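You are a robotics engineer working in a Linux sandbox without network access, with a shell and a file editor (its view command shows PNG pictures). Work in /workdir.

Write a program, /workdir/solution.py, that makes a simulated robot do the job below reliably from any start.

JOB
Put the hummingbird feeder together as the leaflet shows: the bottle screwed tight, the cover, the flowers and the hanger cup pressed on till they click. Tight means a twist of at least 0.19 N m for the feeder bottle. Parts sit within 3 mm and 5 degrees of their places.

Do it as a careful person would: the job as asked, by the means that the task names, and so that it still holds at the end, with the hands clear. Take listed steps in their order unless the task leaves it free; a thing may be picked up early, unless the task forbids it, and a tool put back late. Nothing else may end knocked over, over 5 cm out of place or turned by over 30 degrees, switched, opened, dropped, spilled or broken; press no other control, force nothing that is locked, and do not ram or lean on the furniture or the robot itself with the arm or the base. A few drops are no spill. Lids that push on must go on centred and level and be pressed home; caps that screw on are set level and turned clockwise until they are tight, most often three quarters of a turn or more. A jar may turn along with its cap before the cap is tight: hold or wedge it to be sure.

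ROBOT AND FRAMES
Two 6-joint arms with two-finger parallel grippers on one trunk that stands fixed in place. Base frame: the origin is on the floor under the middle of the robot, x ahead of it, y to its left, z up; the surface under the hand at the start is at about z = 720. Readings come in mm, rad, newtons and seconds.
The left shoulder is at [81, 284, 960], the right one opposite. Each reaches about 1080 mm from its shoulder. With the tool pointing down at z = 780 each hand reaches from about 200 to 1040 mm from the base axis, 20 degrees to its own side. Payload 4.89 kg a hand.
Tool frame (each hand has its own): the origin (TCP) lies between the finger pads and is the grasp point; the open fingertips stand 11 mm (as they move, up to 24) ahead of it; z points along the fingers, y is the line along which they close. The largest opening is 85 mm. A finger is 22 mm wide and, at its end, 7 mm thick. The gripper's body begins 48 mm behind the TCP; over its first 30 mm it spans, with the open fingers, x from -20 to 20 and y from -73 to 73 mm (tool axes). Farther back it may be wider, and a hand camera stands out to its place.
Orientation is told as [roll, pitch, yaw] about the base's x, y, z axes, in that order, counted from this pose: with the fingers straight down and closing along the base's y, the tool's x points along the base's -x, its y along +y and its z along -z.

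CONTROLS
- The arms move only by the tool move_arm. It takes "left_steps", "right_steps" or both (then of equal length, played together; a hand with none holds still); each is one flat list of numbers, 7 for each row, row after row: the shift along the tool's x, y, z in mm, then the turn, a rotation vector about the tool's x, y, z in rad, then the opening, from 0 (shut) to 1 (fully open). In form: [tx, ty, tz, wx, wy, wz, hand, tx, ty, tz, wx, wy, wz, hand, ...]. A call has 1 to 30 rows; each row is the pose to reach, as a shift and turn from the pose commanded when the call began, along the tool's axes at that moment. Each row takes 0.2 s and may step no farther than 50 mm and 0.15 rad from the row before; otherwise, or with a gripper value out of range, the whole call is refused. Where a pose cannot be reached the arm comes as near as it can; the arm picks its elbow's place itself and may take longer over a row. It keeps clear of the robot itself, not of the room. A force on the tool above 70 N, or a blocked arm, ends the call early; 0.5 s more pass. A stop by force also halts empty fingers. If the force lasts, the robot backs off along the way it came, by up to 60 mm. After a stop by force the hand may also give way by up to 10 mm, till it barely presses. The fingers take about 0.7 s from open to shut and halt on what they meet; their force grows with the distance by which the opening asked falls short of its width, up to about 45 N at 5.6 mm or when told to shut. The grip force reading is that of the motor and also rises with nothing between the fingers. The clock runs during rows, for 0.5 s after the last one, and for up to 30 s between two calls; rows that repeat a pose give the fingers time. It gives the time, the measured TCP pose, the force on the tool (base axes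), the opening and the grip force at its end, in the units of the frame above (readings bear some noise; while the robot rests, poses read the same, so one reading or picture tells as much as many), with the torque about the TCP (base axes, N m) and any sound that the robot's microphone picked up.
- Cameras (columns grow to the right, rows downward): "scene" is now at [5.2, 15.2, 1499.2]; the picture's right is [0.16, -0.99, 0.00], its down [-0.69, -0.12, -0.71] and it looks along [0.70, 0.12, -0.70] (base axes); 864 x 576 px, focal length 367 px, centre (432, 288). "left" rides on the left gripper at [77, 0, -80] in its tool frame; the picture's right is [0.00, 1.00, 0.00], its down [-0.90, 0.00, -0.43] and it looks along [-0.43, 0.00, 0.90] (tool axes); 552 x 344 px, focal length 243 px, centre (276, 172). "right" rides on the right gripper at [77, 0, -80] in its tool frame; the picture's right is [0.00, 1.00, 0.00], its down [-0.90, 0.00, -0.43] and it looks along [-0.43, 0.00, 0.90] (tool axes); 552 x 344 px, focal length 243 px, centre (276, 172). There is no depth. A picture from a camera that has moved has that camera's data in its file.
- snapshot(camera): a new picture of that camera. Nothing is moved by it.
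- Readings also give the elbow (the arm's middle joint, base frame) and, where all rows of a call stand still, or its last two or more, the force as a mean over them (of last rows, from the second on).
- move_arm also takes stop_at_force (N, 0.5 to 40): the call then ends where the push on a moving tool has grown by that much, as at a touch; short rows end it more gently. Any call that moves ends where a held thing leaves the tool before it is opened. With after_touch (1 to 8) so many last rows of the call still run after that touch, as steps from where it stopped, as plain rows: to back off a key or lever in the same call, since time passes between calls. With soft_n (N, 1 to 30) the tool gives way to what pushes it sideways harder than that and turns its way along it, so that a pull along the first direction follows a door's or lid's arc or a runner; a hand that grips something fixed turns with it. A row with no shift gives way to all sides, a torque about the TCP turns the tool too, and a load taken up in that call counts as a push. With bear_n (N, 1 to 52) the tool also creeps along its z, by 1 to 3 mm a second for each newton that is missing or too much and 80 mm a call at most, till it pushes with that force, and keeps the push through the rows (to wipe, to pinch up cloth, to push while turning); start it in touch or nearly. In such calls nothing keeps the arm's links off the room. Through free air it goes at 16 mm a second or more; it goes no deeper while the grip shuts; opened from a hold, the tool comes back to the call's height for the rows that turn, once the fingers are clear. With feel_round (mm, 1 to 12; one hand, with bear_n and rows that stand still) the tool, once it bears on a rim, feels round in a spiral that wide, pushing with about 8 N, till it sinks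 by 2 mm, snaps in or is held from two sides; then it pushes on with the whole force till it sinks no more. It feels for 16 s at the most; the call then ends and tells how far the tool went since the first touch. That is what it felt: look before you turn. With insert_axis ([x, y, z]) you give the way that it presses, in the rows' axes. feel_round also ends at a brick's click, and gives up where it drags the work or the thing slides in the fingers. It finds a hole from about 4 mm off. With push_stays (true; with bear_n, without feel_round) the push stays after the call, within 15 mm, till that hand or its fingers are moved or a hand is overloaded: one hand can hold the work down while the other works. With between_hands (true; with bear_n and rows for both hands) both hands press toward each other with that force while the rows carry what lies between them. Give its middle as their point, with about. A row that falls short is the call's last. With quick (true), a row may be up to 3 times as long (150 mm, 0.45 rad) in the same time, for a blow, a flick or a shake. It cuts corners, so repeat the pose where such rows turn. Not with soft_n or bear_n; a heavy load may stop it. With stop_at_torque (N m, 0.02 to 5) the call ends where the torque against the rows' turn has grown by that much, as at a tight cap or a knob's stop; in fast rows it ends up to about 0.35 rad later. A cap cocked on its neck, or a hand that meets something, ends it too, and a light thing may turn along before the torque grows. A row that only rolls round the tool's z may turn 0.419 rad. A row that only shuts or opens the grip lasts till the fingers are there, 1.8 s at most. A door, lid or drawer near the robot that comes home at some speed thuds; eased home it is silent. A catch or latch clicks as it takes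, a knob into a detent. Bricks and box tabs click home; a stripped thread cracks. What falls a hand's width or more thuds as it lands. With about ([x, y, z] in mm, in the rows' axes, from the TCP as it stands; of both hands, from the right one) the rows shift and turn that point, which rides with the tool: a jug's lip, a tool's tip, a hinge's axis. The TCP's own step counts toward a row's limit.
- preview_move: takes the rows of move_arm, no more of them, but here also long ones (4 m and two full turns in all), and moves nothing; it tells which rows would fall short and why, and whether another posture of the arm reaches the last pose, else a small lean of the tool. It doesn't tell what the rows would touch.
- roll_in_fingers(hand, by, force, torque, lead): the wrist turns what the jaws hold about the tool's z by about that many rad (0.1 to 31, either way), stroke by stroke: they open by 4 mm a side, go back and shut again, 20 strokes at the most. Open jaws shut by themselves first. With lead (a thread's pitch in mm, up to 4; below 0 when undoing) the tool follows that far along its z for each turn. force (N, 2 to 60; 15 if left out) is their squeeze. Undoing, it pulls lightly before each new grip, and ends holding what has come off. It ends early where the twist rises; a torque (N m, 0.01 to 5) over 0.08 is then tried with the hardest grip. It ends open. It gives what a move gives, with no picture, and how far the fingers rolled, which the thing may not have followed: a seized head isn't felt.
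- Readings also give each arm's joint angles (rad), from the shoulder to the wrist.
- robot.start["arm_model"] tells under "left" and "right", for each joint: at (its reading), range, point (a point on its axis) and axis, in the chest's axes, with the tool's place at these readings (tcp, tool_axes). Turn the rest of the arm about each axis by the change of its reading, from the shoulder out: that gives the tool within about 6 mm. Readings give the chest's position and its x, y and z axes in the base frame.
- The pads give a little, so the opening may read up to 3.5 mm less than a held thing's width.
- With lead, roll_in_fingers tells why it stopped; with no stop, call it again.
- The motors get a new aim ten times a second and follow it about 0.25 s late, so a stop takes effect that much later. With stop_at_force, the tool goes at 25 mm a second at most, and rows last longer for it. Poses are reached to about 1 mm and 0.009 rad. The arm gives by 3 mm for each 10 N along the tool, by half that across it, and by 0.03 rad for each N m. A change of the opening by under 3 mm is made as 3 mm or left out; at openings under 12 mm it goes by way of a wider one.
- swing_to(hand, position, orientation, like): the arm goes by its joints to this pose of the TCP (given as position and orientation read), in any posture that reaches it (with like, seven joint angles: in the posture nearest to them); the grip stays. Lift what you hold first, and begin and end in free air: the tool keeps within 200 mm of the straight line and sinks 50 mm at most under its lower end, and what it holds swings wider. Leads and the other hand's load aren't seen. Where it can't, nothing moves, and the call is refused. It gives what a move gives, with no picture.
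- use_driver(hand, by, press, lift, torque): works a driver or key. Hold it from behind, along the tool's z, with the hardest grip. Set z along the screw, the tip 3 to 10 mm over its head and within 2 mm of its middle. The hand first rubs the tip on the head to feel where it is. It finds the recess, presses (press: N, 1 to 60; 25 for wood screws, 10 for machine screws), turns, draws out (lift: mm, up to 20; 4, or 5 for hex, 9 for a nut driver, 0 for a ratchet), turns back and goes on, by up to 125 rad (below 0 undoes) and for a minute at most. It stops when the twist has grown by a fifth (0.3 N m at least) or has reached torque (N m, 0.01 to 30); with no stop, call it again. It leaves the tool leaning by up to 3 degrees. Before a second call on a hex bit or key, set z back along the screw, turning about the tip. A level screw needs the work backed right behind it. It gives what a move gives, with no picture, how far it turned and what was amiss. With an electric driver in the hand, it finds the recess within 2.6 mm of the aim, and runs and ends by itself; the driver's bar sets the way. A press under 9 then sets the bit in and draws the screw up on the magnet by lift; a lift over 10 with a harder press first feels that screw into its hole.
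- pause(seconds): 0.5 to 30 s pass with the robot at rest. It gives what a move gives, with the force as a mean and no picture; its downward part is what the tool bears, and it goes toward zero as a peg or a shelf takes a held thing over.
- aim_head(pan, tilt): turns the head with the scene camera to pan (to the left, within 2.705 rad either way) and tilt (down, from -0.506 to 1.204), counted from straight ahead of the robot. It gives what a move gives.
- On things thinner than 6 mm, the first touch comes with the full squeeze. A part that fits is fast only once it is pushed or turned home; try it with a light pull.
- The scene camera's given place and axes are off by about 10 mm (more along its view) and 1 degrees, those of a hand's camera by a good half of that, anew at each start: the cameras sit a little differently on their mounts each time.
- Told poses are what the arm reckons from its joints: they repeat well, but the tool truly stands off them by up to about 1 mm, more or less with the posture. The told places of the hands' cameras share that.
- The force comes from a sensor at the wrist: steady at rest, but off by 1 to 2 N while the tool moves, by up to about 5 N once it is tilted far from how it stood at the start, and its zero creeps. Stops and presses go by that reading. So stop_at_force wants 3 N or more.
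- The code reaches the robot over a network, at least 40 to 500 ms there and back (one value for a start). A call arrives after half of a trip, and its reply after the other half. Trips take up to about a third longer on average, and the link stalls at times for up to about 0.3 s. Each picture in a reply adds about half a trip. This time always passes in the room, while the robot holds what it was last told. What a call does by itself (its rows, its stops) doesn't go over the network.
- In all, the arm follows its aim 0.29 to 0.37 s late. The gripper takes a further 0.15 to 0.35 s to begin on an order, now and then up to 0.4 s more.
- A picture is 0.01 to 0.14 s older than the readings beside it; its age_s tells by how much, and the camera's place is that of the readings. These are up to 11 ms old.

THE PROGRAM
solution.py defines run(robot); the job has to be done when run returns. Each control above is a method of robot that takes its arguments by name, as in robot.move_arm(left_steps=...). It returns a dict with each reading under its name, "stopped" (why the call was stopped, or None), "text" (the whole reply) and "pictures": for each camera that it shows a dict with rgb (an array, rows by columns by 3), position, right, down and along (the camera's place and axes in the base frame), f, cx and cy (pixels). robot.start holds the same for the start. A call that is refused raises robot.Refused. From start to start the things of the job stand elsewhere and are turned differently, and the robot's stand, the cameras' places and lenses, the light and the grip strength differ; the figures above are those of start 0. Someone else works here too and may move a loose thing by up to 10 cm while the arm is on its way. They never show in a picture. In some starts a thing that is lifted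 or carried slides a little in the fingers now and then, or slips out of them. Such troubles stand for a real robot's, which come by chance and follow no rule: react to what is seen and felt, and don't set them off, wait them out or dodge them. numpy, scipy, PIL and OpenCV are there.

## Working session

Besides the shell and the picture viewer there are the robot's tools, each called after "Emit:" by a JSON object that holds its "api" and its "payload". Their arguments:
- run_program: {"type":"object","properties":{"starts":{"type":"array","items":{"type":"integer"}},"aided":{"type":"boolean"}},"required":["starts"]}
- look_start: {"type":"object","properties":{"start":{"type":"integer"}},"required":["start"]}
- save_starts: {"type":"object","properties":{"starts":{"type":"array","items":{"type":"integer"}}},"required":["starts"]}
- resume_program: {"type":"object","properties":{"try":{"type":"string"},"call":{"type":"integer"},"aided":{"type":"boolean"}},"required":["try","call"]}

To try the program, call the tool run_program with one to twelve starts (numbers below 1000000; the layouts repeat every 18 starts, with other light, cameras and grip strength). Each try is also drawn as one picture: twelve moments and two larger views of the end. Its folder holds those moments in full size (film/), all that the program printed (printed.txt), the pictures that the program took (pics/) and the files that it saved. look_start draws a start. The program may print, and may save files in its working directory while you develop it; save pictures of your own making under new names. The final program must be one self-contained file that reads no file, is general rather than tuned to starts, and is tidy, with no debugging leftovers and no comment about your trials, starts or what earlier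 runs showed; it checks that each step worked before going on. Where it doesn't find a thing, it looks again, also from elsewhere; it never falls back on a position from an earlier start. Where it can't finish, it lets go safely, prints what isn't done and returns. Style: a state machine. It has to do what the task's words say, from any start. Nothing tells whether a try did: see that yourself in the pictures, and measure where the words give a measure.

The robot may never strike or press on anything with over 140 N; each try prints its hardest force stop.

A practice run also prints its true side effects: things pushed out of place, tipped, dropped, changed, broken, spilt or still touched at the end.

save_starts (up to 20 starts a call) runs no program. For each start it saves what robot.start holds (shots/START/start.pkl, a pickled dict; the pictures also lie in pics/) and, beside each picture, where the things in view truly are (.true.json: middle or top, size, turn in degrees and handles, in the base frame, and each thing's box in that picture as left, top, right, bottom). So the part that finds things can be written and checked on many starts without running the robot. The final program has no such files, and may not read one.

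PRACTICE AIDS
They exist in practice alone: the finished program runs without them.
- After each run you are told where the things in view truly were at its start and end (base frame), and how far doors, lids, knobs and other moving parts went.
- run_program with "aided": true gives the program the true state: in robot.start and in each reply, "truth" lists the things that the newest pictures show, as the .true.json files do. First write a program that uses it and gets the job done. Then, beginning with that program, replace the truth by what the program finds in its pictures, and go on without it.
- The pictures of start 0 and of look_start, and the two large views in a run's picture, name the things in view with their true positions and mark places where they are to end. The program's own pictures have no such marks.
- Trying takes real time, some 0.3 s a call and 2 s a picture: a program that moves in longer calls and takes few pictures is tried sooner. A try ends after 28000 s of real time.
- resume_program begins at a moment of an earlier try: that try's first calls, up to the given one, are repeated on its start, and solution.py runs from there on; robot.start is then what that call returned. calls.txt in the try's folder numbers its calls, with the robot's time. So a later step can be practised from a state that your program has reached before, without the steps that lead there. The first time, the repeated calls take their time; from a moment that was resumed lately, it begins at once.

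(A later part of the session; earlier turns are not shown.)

```bash
cd /workdir; ls; ls dev versions; wc -l dev/*.py; cat /tmp/sc2.py
```

```text
dev
pics
runs
shots
solution.py
start0
versions
dev:
a_geo.py
b_shapes.py
base0.py
build.sh
c_vision.py
d_arm.py
e_plan.py
f_job.py
harness.py
inject.py
sim.py
vis0.py

versions:
v1
v2
v3
v4
v5
v6
v7
v8
v9
   106 dev/a_geo.py
   145 dev/b_shapes.py
    89 dev/base0.py
   561 dev/c_vision.py
   210 dev/d_arm.py
   291 dev/e_plan.py
   794 dev/f_job.py
    91 dev/harness.py
    22 dev/inject.py
   126 dev/sim.py
    71 dev/vis0.py
  2506 total
import os; os.environ['OMP_NUM_THREADS']='1'; os.environ['OPENBLAS_NUM_THREADS']='1'
__name__='x'; exec(open('/tmp/sc.py').read())
C=pickle.load(open('/tmp/cases.pkl','rb'))
def cover_fit(views,pose):
    shape=COVER
    ways = freedom(8 * np.eye(3), [0.3 * pose.x, 0.3 * pose.y,0.4 * pose.z])
    pose = fit_jointly(views, shape, pose, ways, (10, 5, 3)).pose
    fit=max((fit_jointly(views, shape, with_hole_yaw(v,shape,pose), ways, (6,3,2), True) for v in views),key=lambda f:f.support)
    o=fit_jointly(views,shape,fit.pose,freedom([.01*X]),(2,))
    h=fit_jointly(views,replace(shape,solids=[shape.solids[0]*0+shape.holes[0][:1]*0],tint='red'),fit.pose,freedom([.01*X]),(2,),True) if 0 else None
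    sh=np.mean([overlaps(view, shape, [fit.pose], 0)[0][0] for view in views])
    return fit,o.support,sh
for c in C:
    if c['shape']!='cover': continue
    views=views_of(c); D=c['dish'][0]; t0=time.time()
    starts=[('g',Pose(*g)) for g in c['guesses']]
    for spot in spots_in_space(views,COVER,c['near']): starts+=[('s',p) for p in rough_poses(views,COVER,spot) if p.z[2]>.7]
    for k in range(8):
        o=heading(k*45*DEG)
        for d,tl,z in ((25,-6,25),(85,17,14)): starts.append((f'd{d}',Pose(D+d*o+z*Z,turn(tl*DEG*np.cross(Z,o)))))
    R=[]
    for tag,p in starts:
        f,o,sh=cover_fit(views,p); t=Thing(COVER,f.pose); e=length(ctr(t)-c['truth'][0][0]) if c['truth'] else 999
        R.append((f.support,o,sh,e,t.tilt/DEG,tag))
    good=[r for r in R if r[3]<4]; bad=[r for r in R if r[3]>=4]
    fm=lambda r:f'sup{r[0]:.2f} out{r[1]:.2f} sh{r[2]:.2f} e{r[3]:.1f} t{r[4]:.0f}'
    print(c['name'],c['truth'][0][1] if c['truth'] else '-', 'GOOD',fm(max(good)) if good else None,sorted({r[5] for r in good}),len(good),'BAD',fm(max(bad)) if bad else None,f'{time.time()-t0:.0f}s',flush=True)
```

```bash
cd /workdir; cat dev/c_vision.py
```

```text
# -------------------------------------------------------------------------------------- vision

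TINT_LEVEL = {"red": 0.6, "yellow": 0.42, "clear": 0.22, "white": 0.3}
LEAST_STEP = {"red": 0.25, "yellow": 0.2, "clear": 0.1, "white": 0.15, "dark": 0.12, "hole": 0.2, "black": 0.3}
EDGE_NOISE = 0.35


def sample(image, pixels):
    flat = pixels.reshape(1, -1, 2).astype(np.float32)
    pieces = [cv2.remap(image, flat[:, k:k + 30000], None, cv2.INTER_LINEAR,
                        borderMode=cv2.BORDER_REPLICATE)[0] for k in range(0, flat.shape[1], 30000)]
    return np.concatenate(pieces).reshape(pixels.shape[:-1] + image.shape[2:])


def paint(canvas, pixels, value=1):
    hull = cv2.convexHull(np.clip(pixels, -9000, 9000).astype(np.float32))
    cv2.fillConvexPoly(canvas, np.round(hull * 16).astype(np.int32), value, shift=4)


class View:
    """A picture with its camera's pose, and colour maps measured against the table's wood."""

    def __init__(self, picture, camera, wood=None):
        self.rgb = picture["rgb"].astype(np.float32)
        self.camera, self.focal = camera, picture["f"]
        self.centre = np.array([picture["cx"], picture["cy"]]) - 0.5
        self.size = np.array(self.rgb.shape[1::-1])
        self.hidden = np.zeros(self.rgb.shape[:2], np.float32)
        r, g, b = np.log(cv2.GaussianBlur(self.rgb, (0, 0), 0.7) + 8).transpose(2, 0, 1)
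        if wood is None:
            pixels = self.project(corners(np.arange(500, 1000, 10), np.arange(-350, 600, 10), [TABLE]))
            pixels = pixels[self.shows(pixels)]
            wood = [np.median(sample(channel, pixels)) for channel in (r - g, b - g, g)]
        self.wood = wood
        warm, blue, bright = r - g - wood[0], b - g - wood[1], g - wood[2]
        grey = np.minimum(blue - warm, 0.6)
        self.maps = {"red": np.minimum(warm, 1.3),
                     "yellow": np.minimum(-blue - 1.5 * np.maximum(warm, 0), 1.0),
                     "clear": grey + np.minimum(bright + 0.6, 0),
                     "white": grey + np.minimum(bright + 0.5, 0),
                     "black": grey - 0.5 * bright,
                     "dark": -r,
                     "hole": -np.log(np.maximum(np.exp(r) - np.exp(g), 0) + 25)}

    def project(self, points):
        own = self.camera.inner(points)
        return self.centre + self.focal * own[..., :2] / np.maximum(own[..., 2:], 5.0)

    def scale_at(self, point):
        """Pixels to the millimetre."""
        return self.focal / max(self.camera.inner(point)[2], 20.0)

    def rays(self, pixels):
        flat = (pixels - self.centre) / self.focal
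        return np.concatenate([flat, np.ones(flat.shape[:-1] + (1,))], axis=-1)

    def point_at(self, pixel, z):
        ray = self.camera.R @ self.rays(pixel)
        return self.camera.p + ray * (z - self.camera.p[2]) / min(ray[2], -0.05)

    def shows(self, pixels, border=3):
        inside = np.all((pixels > border) & (pixels < self.size - 1 - border), axis=-1)
        return inside & (sample(self.hidden, pixels) < 0.5)

    def without(self, solids, margin=2):
        """The same view, blind wherever these solids appear."""
        cover = np.zeros_like(self.hidden)
        for solid in solids:
            ahead = solid[self.camera.inner(solid)[:, 2] > 10]
            if len(ahead) > 2:
                paint(cover, self.project(ahead))
        grown = cv2.dilate(cover, cv2.getStructuringElement(cv2.MORPH_ELLIPSE, (2 * margin + 1,) * 2))
        view = object.__new__(View)
        view.__dict__ = dict(self.__dict__, hidden=np.maximum(self.hidden, grown))
        return view

    def mask(self, tint):
        return np.clip((self.maps[tint] / TINT_LEVEL[tint] - 1) * 2 + 0.5, 0, 1) * (1 - self.hidden)


def solids_of(*things):
    return [thing.pose.outer(solid) for thing in things for solid in thing.shape.solids]


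def outline(view, solids, pose):
    """Points (own axes) on the outline of a union of convex solids, and their normals in the picture."""
    hulls = []
    for solid in solids:
        pixels = view.project(pose.outer(solid))
        order = cv2.convexHull(pixels.astype(np.float32), returnPoints=False)[:, 0]
        sides = np.roll(pixels[order], -1, axis=0) - pixels[order]
        hulls.append((solid[order], pixels[order], length(sides), unit(sides[:, ::-1] * (1, -1))))
    points, normals = [], []
    for hull in hulls:
        corner, _, lengths, normal = hull
        along = np.concatenate([[0], np.cumsum(lengths)])
        steps = np.linspace(0, along[-1], int(np.clip(along[-1] / 2.5, 16, 160)), endpoint=False)
        k = np.minimum(np.searchsorted(along, steps, "right") - 1, len(corner) - 1)
        share = (steps - along[k]) / (lengths[k] + 1e-9)
        own = corner[k] + share[:, None] * (np.roll(corner, -1, axis=0)[k] - corner[k])
        pixels, free = view.project(pose.outer(own)), np.ones(len(k), bool)
        for other in hulls:
            if other is not hull:
                free &= (pixels @ other[3].T - np.sum(other[1] * other[3], axis=1)).max(axis=1) > 0.7
        points.append(own[free])
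        normals.append(normal[k][free])
    return np.vstack(points), np.vstack(normals)


def find_edges(view, tint, pixels, normals, reach):
    """Where, along each normal, the tint falls off; nan where it doesn't."""
    offsets = np.arange(-reach - 3, reach + 3.1, 0.5)
    profile = sample(view.maps[tint], pixels[:, None] + offsets[:, None] * normals[:, None])
    total = np.concatenate([np.zeros((len(pixels), 1)), np.cumsum(profile, axis=1)], axis=1)
    mean = (total[:, 5:] - total[:, :-5]) / 5
    fall = mean[:, :-6] - mean[:, 6:]
    offsets = offsets[5:-5]
    best = np.argmax(np.minimum(fall, 4 * LEAST_STEP[tint] + 0.2 * fall)
                     * (1 - 0.4 * (offsets / (reach + 1)) ** 2), axis=1)
    found = fall[np.arange(len(best)), best] > LEAST_STEP[tint]
    edge, near = offsets[best], np.linspace(-2.5, 2.5, 11)
    for _ in range(2):
        colours = sample(view.rgb, pixels[:, None] + (edge[:, None] + near)[..., None] * normals[:, None])
        outer = colours[:, -2:].mean(axis=1, keepdims=True)
        contrast = colours[:, :2].mean(axis=1, keepdims=True) - outer
        inside = np.sum((colours - outer) * contrast, axis=2) / (np.sum(contrast ** 2, axis=2) + 1e-6)
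        edge = edge + 5.5 * (np.clip(inside, 0, 1).mean(axis=1) - 0.5)
    return np.where(found & view.shows(pixels + edge[:, None] * normals), edge, np.nan)


def freedom(shifts=(), turns=()):
    """Ways in which a pose may be wrong, each a vector as long as its likely error."""
    return np.array([[*v, 0, 0, 0] for v in shifts] + [[0, 0, 0, *v] for v in turns], float).T


@dataclass
class Fit:
    pose: Pose
    support: float      # share of the visible outline that lies on an edge
    seen: float         # share of the outline that is visible
    surprise: float     # how far the pose moved, in likely errors


class Edges:
    """Points on a shape's outline in a view, each with the edge of the picture that it should lie on."""

    def __init__(self, view, shape, pose, reach, details):
        curves = [] if shape.tint == "dark" else [(shape.tint, shape.solids)]
        curves += [(shape.tint, [ring]) for ring in shape.rings if view.scale_at(pose.p) > 0.7]
        curves += [("hole" if shape.tint == "red" else "dark", [rim]) for rim in shape.holes if details]
        curves += [("yellow", solids_of(Thing(FLOWER, flower))) for flower in shape.flowers if details]
        self.view, self.whole, rows = view, 0, [np.zeros((0, 6))]
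        for tint, solids in curves:
            own, normals = outline(view, solids, pose)
            pixels = view.project(pose.outer(own))
            self.whole += len(own)
            shown = view.shows(pixels)
            if shown.any():
                own, normals, pixels = own[shown], normals[shown], pixels[shown]
                targets = np.sum(pixels * normals, axis=1) + find_edges(view, tint, pixels, normals, reach)
                rows.append(np.column_stack([own, normals, targets]))
        rows = np.vstack(rows)
        self.visible, rows = len(rows), rows[np.isfinite(rows[:, 5])]
        self.points, self.normals, self.targets = rows[:, :3], rows[:, 3:5], rows[:, 5]

    def misses(self, pose):
        return np.sum(self.view.project(pose.outer(self.points)) * self.normals, axis=1) - self.targets

    def slopes(self, pose, pivot):
        """How the misses change with a shift, and with a turn about the pivot."""
        world, camera = pose.outer(self.points), self.view.camera
        own = camera.inner(world)
        slope = np.column_stack([self.normals, -np.sum(self.normals * own[:, :2], axis=1) / own[:, 2]])
        slope = slope * self.view.focal / own[:, 2:] @ camera.R.T
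        return np.hstack([slope, np.cross(world - pivot, slope)])


def fit_jointly(views, shape, pose, ways, reaches=(6, 3, 2, 2), details=False):
    """Moves a pose in the given ways till the shape's outline lies on edges of the pictures."""
    start, pivot, amounts = pose, pose.p + shape.middle * pose.z, np.zeros(ways.shape[1])
    for reach in reaches:
        edges = [Edges(view, shape, pose, reach, details) for view in views]
        visible = sum(each.visible for each in edges)
        seen = visible / max(sum(each.whole for each in edges), 1)
        edges = [each for each in edges if len(each.points) >= 6]
        if not edges:
            return Fit(start, 0.0, seen, 0.0)
        for softness in (reach / 2, reach / 3, reach / 4):
            misses = np.concatenate([each.misses(pose) for each in edges])
            jacobian = np.vstack([each.slopes(pose, pose.p + shape.middle * pose.z) for each in edges]) @ ways
            weight = min(1.0, 40 * len(edges) / len(misses)) / EDGE_NOISE ** 2 / (1 + (misses / softness) ** 2)
            amounts -= np.linalg.solve(jacobian.T * weight @ jacobian + np.eye(len(amounts)),
                                       jacobian.T @ (weight * misses) + amounts)
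            turns = [turn(vector) for vector in (ways[3:] * amounts).T if vector.any()]
            pose = start.turned(reduce(np.matmul, turns, np.eye(3)), pivot).shifted(ways[:3] @ amounts)
    support = sum(np.exp(-(each.misses(pose) / 1.2) ** 2).sum() for each in edges) / visible
    return Fit(pose, support, seen, length(amounts))


def fit_outline(view, *arguments, **options):
    return fit_jointly([view], *arguments, **options)


def overlaps(view, shape, poses, slack):
    """For each pose: how well its silhouette covers a patch of the tint, at the best shift near by."""
    middle = poses[0].p + shape.middle * poses[0].z
    centre, scale = view.project(middle), view.scale_at(middle)
    zoom = 9.0 / (shape.radius * scale)
    extent = max(np.abs(view.project(pose.outer(solid)) - centre).max()
                 for pose in poses for solid in shape.solids)
    half, play = int(min(extent * zoom, 70)) + 5, int(slack * scale * zoom)
    to_window = np.hstack([zoom * np.eye(2), (half + play - zoom * centre)[:, None]])
    mask, known = (cv2.warpAffine(cv2.GaussianBlur(image, (0, 0), max(0.4 / zoom, 0.3)), to_window,
                                  (2 * (half + play) + 1,) * 2)
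                   for image in (view.mask(shape.tint), 1 - view.hidden))
    results = []
    for pose in poses:
        fine = np.zeros((4 * (2 * half + 1),) * 2, np.float32)
        for solid in shape.solids:
            paint(fine, ((view.project(pose.outer(solid)) - centre) * zoom + half) * 4 + 1.5)
        body = cv2.resize(fine, (2 * half + 1,) * 2, interpolation=cv2.INTER_AREA)
        around = cv2.dilate(body, cv2.getStructuringElement(cv2.MORPH_ELLIPSE, (9, 9))) - body
        common, stray, area = (cv2.matchTemplate(image, kernel, cv2.TM_CCORR)
                               for image, kernel in ((mask, body), (mask, around), (known, body)))
        share = common / (np.maximum(area, 0.75 * body.sum()) + stray + 1e-6)
        row, column = np.unravel_index(np.argmax(share), share.shape)
        own = pose.p + shape.middle * pose.z
        moved = view.point_at(view.project(own) + (np.array([column, row]) - play) / zoom, own[2])
        results.append((float(share[row, column]), pose.shifted(moved - own)))
    return results


def top_view(view, image, z, step, area):
    """An image as seen from straight above on the plane at this height, and its pixels' places."""
    xs, ys = (np.arange(low, high, step) for low, high in area)
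    places = np.stack([*np.meshgrid(xs, ys, indexing="ij"), np.full((len(xs), len(ys)), z)], axis=-1)
    pixels = view.project(places)
    return sample(image, pixels), view.shows(pixels, 0), places


def peaks(response, least, spacing, most):
    """Indices of the highest local maxima."""
    highest = cv2.dilate(response, np.ones((spacing, spacing)))
    found = np.argwhere((response == highest) & (response > least))
    chosen = []
    for index in found[np.argsort(-response[tuple(found.T)])]:
        if all(np.abs(index - other).max() > spacing / 2 for other in chosen):
            chosen.append(tuple(index))
        if len(chosen) == most:
            break
    return chosen


def table_freedom(shape, pose, slack=20.0):
    lying = abs(pose.z[2]) < 0.98
    turns = [0.4 * Z] * bool(lying or shape.holes or shape.flowers) + [0.4 * pose.z] * (shape is FLOWER)
    return freedom([slack * X, slack * Y], turns)


def with_hole_yaw(view, shape, pose):
    """The pose turned, by as little as will do, till holes fall on dark spots and flowers on yellow ones."""
    yaws = np.arange(-180, 180) * DEG if shape.flowers else np.arange(-45, 45) * DEG
    turns = np.array([pose.R @ turn(yaw * Z) for yaw in yaws])
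    evidence = -0.1 * np.abs(yaws)
    for rim in shape.holes:
        pixels = view.project(pose.p + (rim + rim.mean(axis=0)) / 2 @ turns.transpose(0, 2, 1))
        dark = sample(view.maps["hole"], pixels)
        evidence += np.mean(np.clip(dark - np.median(dark), 0, 0.8) * view.shows(pixels), axis=1)
    for flower in shape.flowers:
        pixels = view.project(pose.p + flower.outer(circle(10, 23, count=16)) @ turns.transpose(0, 2, 1))
        evidence += np.mean(sample(view.mask("yellow"), pixels), axis=1)
    return Pose(pose.p, turns[np.argmax(evidence)])


def with_spoke_yaw(view, pose):
    """The dish's pose turned so that a spoke lies along its x."""
    yaws = np.arange(-30, 30) * DEG
    points = np.array([[r * heading(yaw + k * 60 * DEG) + RING_Z * Z for k in range(6) for r in (65, 69, 73)]
                       for yaw in yaws])
    pixels = view.project(pose.outer(points))
    red = sample(view.maps["red"], pixels) * view.shows(pixels)
    profile = np.convolve(np.tile(red.sum(axis=1), 3), np.hanning(9), "same")[len(yaws):2 * len(yaws)]
    return Pose(pose.p, pose.R @ turn(yaws[np.argmax(profile)] * Z))


def with_details(view, shape, pose, slack=20.0):
    """The dish or the cover fitted closely, with its turn from the spokes or holes."""
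    pose = with_spoke_yaw(view, pose) if shape is DISH else with_hole_yaw(view, shape, pose)
< truncated 42 characters >table_freedom(shape, pose, slack), (2, 2), True)


def detect_feeder(view, shape, area):
    """The dish, whatever sits on it, is found by its perch ring: a thin red line."""
    step = 2.5
    top, shown, places = top_view(view, view.maps["red"], TABLE + RING_Z, step,
                                  [(low - 90, high + 90) for low, high in area])
    lines = np.clip((top - cv2.GaussianBlur(top, (0, 0), 3)) / 0.12, 0, 1) * shown
    radii = step * np.hypot(*np.mgrid[-36:37, -36:37])
    ring = (np.abs(radii - RING_RADIUS) < 2.2).astype(np.float32)
    response = cv2.filter2D(lines.astype(np.float32), -1, ring / ring.sum(), borderType=cv2.BORDER_CONSTANT)
    things = []
    for index in peaks(response, 0.25, 15, 3):
        pose = resting(shape, places[index])
        fit = fit_outline(view, shape, pose, table_freedom(DISH, pose), (4, 2, 2))
        if fit.seen > 0.3 and fit.support > 0.35:
            score = 0.3 + (min(response[index], 0.7) + fit.support) / 2.5
            things.append(Thing(shape, with_details(view, shape, fit.pose).pose, score))
    return things


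def detect_part(view, shape, area):
    """A part is found as a patch of its tint, on which each way of lying is then tried."""
    step = shape.radius / 4
    mask = cv2.GaussianBlur(view.mask(shape.tint), (0, 0), 1.0)
    top, shown, places = top_view(view, mask, TABLE + min(shape.middle, shape.radius), step, area)
    top *= shown
    response = cv2.GaussianBlur(top, (0, 0), 2.5) - 0.8 * cv2.GaussianBlur(top, (0, 0), 7)
    things = []
    for index in peaks(response, 0.15, 7, shape.count + 4):
        poses = [resting(shape, places[index], tilt, yaw, spin) for tilt in shape.tilts
                 for yaw, spin in (product(shape.yaws, shape.spins[::2]) if tilt % 180 else product([0], shape.spins))]
        matches = sorted(overlaps(view, shape, poses, 1.5 * shape.radius), key=lambda match: -match[0])
        if matches[0][0] < 0.45:
            continue
        tried, rivals = [], []
        for share, pose in matches:
            if share > matches[0][0] - 0.2 and len(tried) < 7 and all(pose.z @ z < 0.9 for z in tried):
                tried.append(pose.z)
                rivals.append(settle(view, shape, pose))
        things.append(max(rivals, key=lambda thing: thing.score))
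    return [thing for thing in things if thing.score > (0.5 if shape is LEAFLET else 0.6)]


def settle(view, shape, pose):
    """A resting thing fitted from a rough pose, and scored."""
    fit = fit_outline(view, shape, pose, table_freedom(shape, pose))
    if shape is FLOWER:
        poses = [Pose(fit.pose.p, fit.pose.R @ turn(spin * DEG * Z)) for spin in shape.spins]
        pose = max(overlaps(view, shape, poses, 3), key=lambda match: match[0])[1]
        fit = fit_outline(view, shape, pose, table_freedom(shape, pose), (3, 2))
    if fit.seen < 0.55 or fit.support < 0.3:
        return Thing(shape, fit.pose)
    pose = with_details(view, shape, fit.pose).pose if shape.holes else fit.pose
    return Thing(shape, pose, (overlaps(view, shape, [pose], 0)[0][0] + fit.support) / 2)


def edge_contrast(view, shape, pose):
    """How clearly the edges of a block's top show, from 0 to 1."""
    half, steps = shape.boxes[0][1], np.linspace(-0.9, 0.9, 12)[:, None]
    pairs = [[side * (half[k] + d) * np.eye(3)[k] + steps * half[1 - k] * np.eye(3)[1 - k] + shape.middle * Z
              for k in (0, 1) for side in (-1, 1)] for d in (-2.5, 2.5)]
    inner, outer = sample(view.maps["dark"], view.project(pose.outer(np.array(pairs))))
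    return np.mean(np.minimum(np.abs(inner - outer) / 0.2, 1))


def detect_block(view, shape, area):
    """The wooden blocks hardly differ from the table: they are found by their dark holes."""
    step = np.ptp(shape.holes[0][:, 1]) / 6
    top, shown, places = top_view(view, view.maps["dark"], TABLE + shape.middle, step, area)
    plain = top_view(view, np.maximum(view.mask("red"), view.hidden), TABLE + shape.middle, step, area)[0]
    plain = cv2.GaussianBlur(np.maximum(plain, ~shown), (0, 0), 5) < 0.25
    response = (cv2.GaussianBlur(top, (0, 0), 1.5) - cv2.GaussianBlur(top, (0, 0), 4)) * plain
    spots = [places[index] for index in peaks(response, 0.08, 9, 40 if shape is RACK else 10)]
    if shape is RACK:
        poses = [resting(shape, (a + b) / 2, yaw=bearing(b - a) / DEG) for a, b in combinations(spots, 2)
                 if abs(length(b - a) - 150) < 9
                 and all(length(np.array(spots) - (a + k * (b - a) / 3)).min() < 6 for k in (1, 2))]
    else:
        poses = [resting(shape, spot) for spot in spots]
    things = []
    for pose in poses:
        fit = fit_outline(view, shape, pose, table_freedom(shape, pose), (4, 2), True)
        if fit.seen > 0.7 and fit.support > 0.5:
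            yaws = [0.0] if shape is RACK else np.arange(0, 90, 3) * DEG
            pose = max((Pose(fit.pose.p, fit.pose.R @ turn(yaw * Z)) for yaw in yaws),
                       key=lambda pose: edge_contrast(view, shape, pose))
            things.append(Thing(shape, pose, (fit.support + edge_contrast(view, shape, pose)) / 2))
    return [thing for thing in things if thing.score > 0.55]


def detect(view, shapes, area=TABLE_AREA):
    """The things of these shapes that rest on the table. Each one found hides what is in its outline."""
    found = []
    for shape in shapes:
        finder = detect_block if shape.tint == "dark" else detect_feeder if shape.rings else detect_part
        things = [thing for thing in finder(view, shape, area)
                  if all(low - 40 < c < high + 40 for c, (low, high) in zip(thing.middle, area))]
        things = distinct(things)[:shape.count]
        if things and shape is not FLOWER:
            view = view.without(solids_of(*things), 1)
        found += things
    return found


def distinct(things):
    kept = []
    for thing in sorted(things, key=lambda thing: -thing.score):
        if all(length(level(thing.middle - other.middle)) > 1.5 * thing.shape.radius for other in kept):
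            kept.append(thing)
    return kept


def pads_place(pictures, mount, wood):
    """Where the TCP is in a hand camera's axes, from the open fingers that stand still in its pictures."""
    view = View(dict(pictures[0], rgb=np.median([picture["rgb"] for picture in pictures], axis=0)), mount, wood)
    fits = [fit_outline(view, OPEN_PADS, Pose(start), freedom(8 * np.eye(3)), (16, 8, 4, 2, 2))
            for start in (0 * X, 7 * X, -7 * X, 7 * Y, -7 * Y, 7 * Z, -7 * Z)]
    best = max(fits, key=lambda fit: fit.support * fit.seen)
    return mount.inner(best.pose.p) if best.support > 0.4 else None


def fit_mount(mount, shots, tcp):
    """A hand camera's pose on the tool, such that its (tool pose, view, things) shots agree."""
    sights = [(k, tool, view.rays(view.project(thing.middle)), thing)
              for k, (tool, view, things) in enumerate(shots) for thing in things]
    rivals = np.array([[a[0] != b[0] and a[3].shape is b[3].shape for b in sights] for a in sights])
    shot_of = np.array([sight[0] for sight in sights])

    def changed(change):
        return mount @ Pose(change[:3], turn(change[3:]))

    def places(change):
        cameras = [tool @ changed(change) for tool, _, _ in shots]
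        starts = np.array([cameras[k].p for k in shot_of])
        rays = np.array([cameras[k].R @ ray for k, _, ray, _ in sights])
        drops = np.array([sight[3].middle[2] for sight in sights]) - starts[:, 2]
        return (starts + rays * (drops / rays[:, 2])[:, None])[:, :2]

    change, likely = np.zeros(6), np.repeat([8.0, 1.5 * DEG], 3)
    for reach in (70, 25, 8, 3):
        found = places(change) if sights else np.zeros((0, 2))
        apart = np.where(rivals, length(found[:, None] - found[None]), np.inf)
        pairs = np.array([(i, j) for i, j in combinations(range(len(sights)), 2) if apart[i, j] < reach
                          and apart[i, j] == apart[i, shot_of == shot_of[j]].min()])
        if len(pairs) < 6:
            return mount, 0
        noise = reach / 6

        def misses(change):
            found = places(change)
            anchor = [] if tcp is None else np.tile(changed(change).outer(tcp), 16) / 0.6
            return np.concatenate([(found[pairs[:, 0]] - found[pairs[:, 1]]).ravel() / noise, anchor, change / likely])

        change = least_squares(misses, change, x_scale=likely, loss="cauchy", f_scale=1.5).x
    return changed(change), len(pairs)


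def best_rival(views, rivals):
    """Of several sightings of a thing, the one whose way of lying all the views bear out best."""
    shape = rivals[0].shape
    views = [view for view in views if view.shows(view.project(rivals[0].middle[None]), 12)[0]]
    if shape not in (FLOWER, CUP, BOTTLE) or not views:
        return rivals[0]
    fits = [fit_jointly(views, shape, rival.pose, table_freedom(shape, rival.pose), (3, 2)) for rival in rivals[:6]]
    return Thing(shape, max(fits, key=lambda fit: fit.support).pose, rivals[0].score)


def agreed(views, sightings, hints):
    """The things that several pictures agree on. Hints are rough sightings that add weight."""
    things = []
    for shape in {thing.shape: None for thing in sightings + hints}:
        groups = []
        for thing in sorted((t for t in sightings if t.shape is shape), key=lambda t: -t.score):
            near = [group for group in groups if length(level(group[0].middle - thing.middle)) < 25]
            near[0].append(thing) if near else groups.append([thing])
        rough = [hint for hint in hints if hint.shape is shape]
        weighed = [(sum(t.score - 0.55 for t in group)
                    + 0.2 * any(length(hint.middle - group[0].middle) < 60 for hint in rough), group)
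                   for group in groups]
        weighed += [(0.14, [hint]) for hint in rough
                    if all(length(hint.middle - group[0].middle) >= 60 for group in groups)]
        weighed.sort(key=lambda pair: -pair[0])
        things += [best_rival(views, group) for weight, group in weighed[:shape.count] if weight > 0.13]
    return things


def spots_in_space(views, shape, near):
    """Places near by, on the table or a little above, at which all the views show the shape's tint."""
    step = shape.radius / 4
    places = corners(*(np.arange(c - 140, c + 140, step) for c in near[:2]), TABLE + np.arange(8, 70, step))
    votes, voters = np.ones(len(places)), np.zeros(len(places))
    for view in views:
        pixels = view.project(places)
        shown = view.shows(pixels)
        blurred = cv2.GaussianBlur(view.mask(shape.tint), (0, 0), 0.6 * shape.radius * view.scale_at(near))
        votes, voters = np.where(shown, np.minimum(votes, sample(blurred, pixels)), votes), voters + shown
    votes[voters < 2] = 0
    spots = []
    while votes.max() > 0.25 and len(spots) < shape.count + 2:
        spots.append(places[np.argmax(votes)])
        votes[length(places - spots[-1]) < 1.6 * shape.radius] = 0
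    return spots


def rough_poses(views, shape, spot):
    """The poses at a spot, in any attitude, whose silhouettes suit the views best."""
    turns = [turn(yaw * Z) @ turn(tilt * Y) for tilt in np.arange(0, 181, 20) * DEG
             for yaw in np.linspace(0, 2 * np.pi, 1 + int(17 * abs(np.sin(tilt))), endpoint=False)]
    poses = [Pose(spot - shape.middle * R[:, 2], R) for R in turns]
    views = [view for view in views if view.shows(view.project(spot[None]))[0]]
    matches = zip(*(overlaps(view, shape, poses, 0.5 * shape.middle) for view in views))
    best = sorted(matches, key=lambda match: -sum(share for share, _ in match))[:6]
    return [Pose(np.mean([pose.p for _, pose in match], axis=0), match[0][1].R) for match in best]


def settle_freely(views, shape, pose):
    """A thing that may rest on anything, fitted from a rough pose, and scored."""
    ways = freedom(8 * np.eye(3), [0.3 * pose.x, 0.3 * pose.y] + [0.4 * pose.z] * (shape in (FLOWER, COVER)))
    pose = fit_jointly(views, shape, pose, ways, (10, 5, 3)).pose
    fits = [fit_jointly(views, shape, Pose(pose.p, pose.R @ turn(spin * DEG * Z)), ways, (3, 2, 2))
            for spin in shape.spins]
    fit = max(fits, key=lambda fit: fit.support)
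    shares = [overlaps(view, shape, [fit.pose], 0)[0][0] for view in views
              if view.shows(view.project(fit.pose.outer(shape.middle * Z)[None]))[0]]
    ground = on_table(shape, fit.pose.outer(shape.middle * Z), fit.pose.R)
    off_rest = min(abs(angle_between(fit.pose.z, Z) / DEG - tilt) for tilt in shape.tilts)
    if len(shares) < 2 or fit.pose.p[2] < ground.p[2] - 5:
        return Thing(shape, fit.pose)
    return Thing(shape, fit.pose, (np.mean(shares) + fit.support) / 2, fit.pose.p[2] > ground.p[2] + 4 or off_rest > 10)


def detect_strays(views, shape, near, guesses):
    """The things of this shape that several views show near a place, however and wherever they rest."""
    poses = guesses + [pose for spot in spots_in_space(views, shape, near) for pose in rough_poses(views, shape, spot)]
    return distinct([thing for thing in (settle_freely(views, shape, pose) for pose in poses) if thing.score > 0.55])


def fit_held(view, shape, tool, expected, just_gripped):
    """The pose of a thing between the fingers, which may have slid or swung from the expected one.

    A flower is too small to tell its distance well, so there the expected pose counts for more.
    """
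    def ways(shift, slide, swing):
        across = [unit(v - expected.z * (v @ expected.z)) for v in (np.cross(tool.y, expected.z), tool.y)]
        return freedom([shift * unit(np.cross(tool.y, Z)), 0.7 * tool.y, slide * Z],
                       [1.5 * DEG * across[0], swing * DEG * across[1]]
                       + [0.3 * expected.z] * (shape in (FLOWER, COVER)))

    def fitted(pose, ways, reaches):
        if shape is FLOWER:
            poses = [Pose(pose.p, pose.R @ turn(spin * DEG * Z)) for spin in range(-36, 36, 9)]
            pose = max(poses, key=lambda pose: fit_outline(view, shape, pose, ways, reaches[:2]).support)
        fit = fit_outline(view, shape, pose, ways, reaches)
        if shape is COVER:
            fit.pose = fit_outline(view, shape, with_hole_yaw(view, shape, fit.pose), ways, (2, 2), True).pose
        return fit

    likely = (1.5, 0.7, 2) if shape is not FLOWER else (1.5, 0.4, 4) if just_gripped else (0.3, 0.3, 2)
    best = fitted(expected, ways(*likely), (6, 3, 2, 2))
    if best.support < 0.7 or best.surprise > 3.5:
        pads = tool.outer(12 * Z)
        poses = [expected.turned(turn(swing * DEG * tool.y), pads) for swing in (0, -12, 12, -25, 25)]
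        poses += [expected.shifted(-sunk * Z) for sunk in (6, -6, 14)]
        poses += [expected.shifted(slid * expected.z) for slid in (-40, -20, 20, 40) if shape is BOTTLE]
        for pose in poses:
            fit = fitted(pose, ways(3, 6, 10), (16, 8, 4, 2, 2))
            if fit.support > 1.12 * best.support and fit.seen > 0.7 * best.seen:
                best = fit
    return best
```

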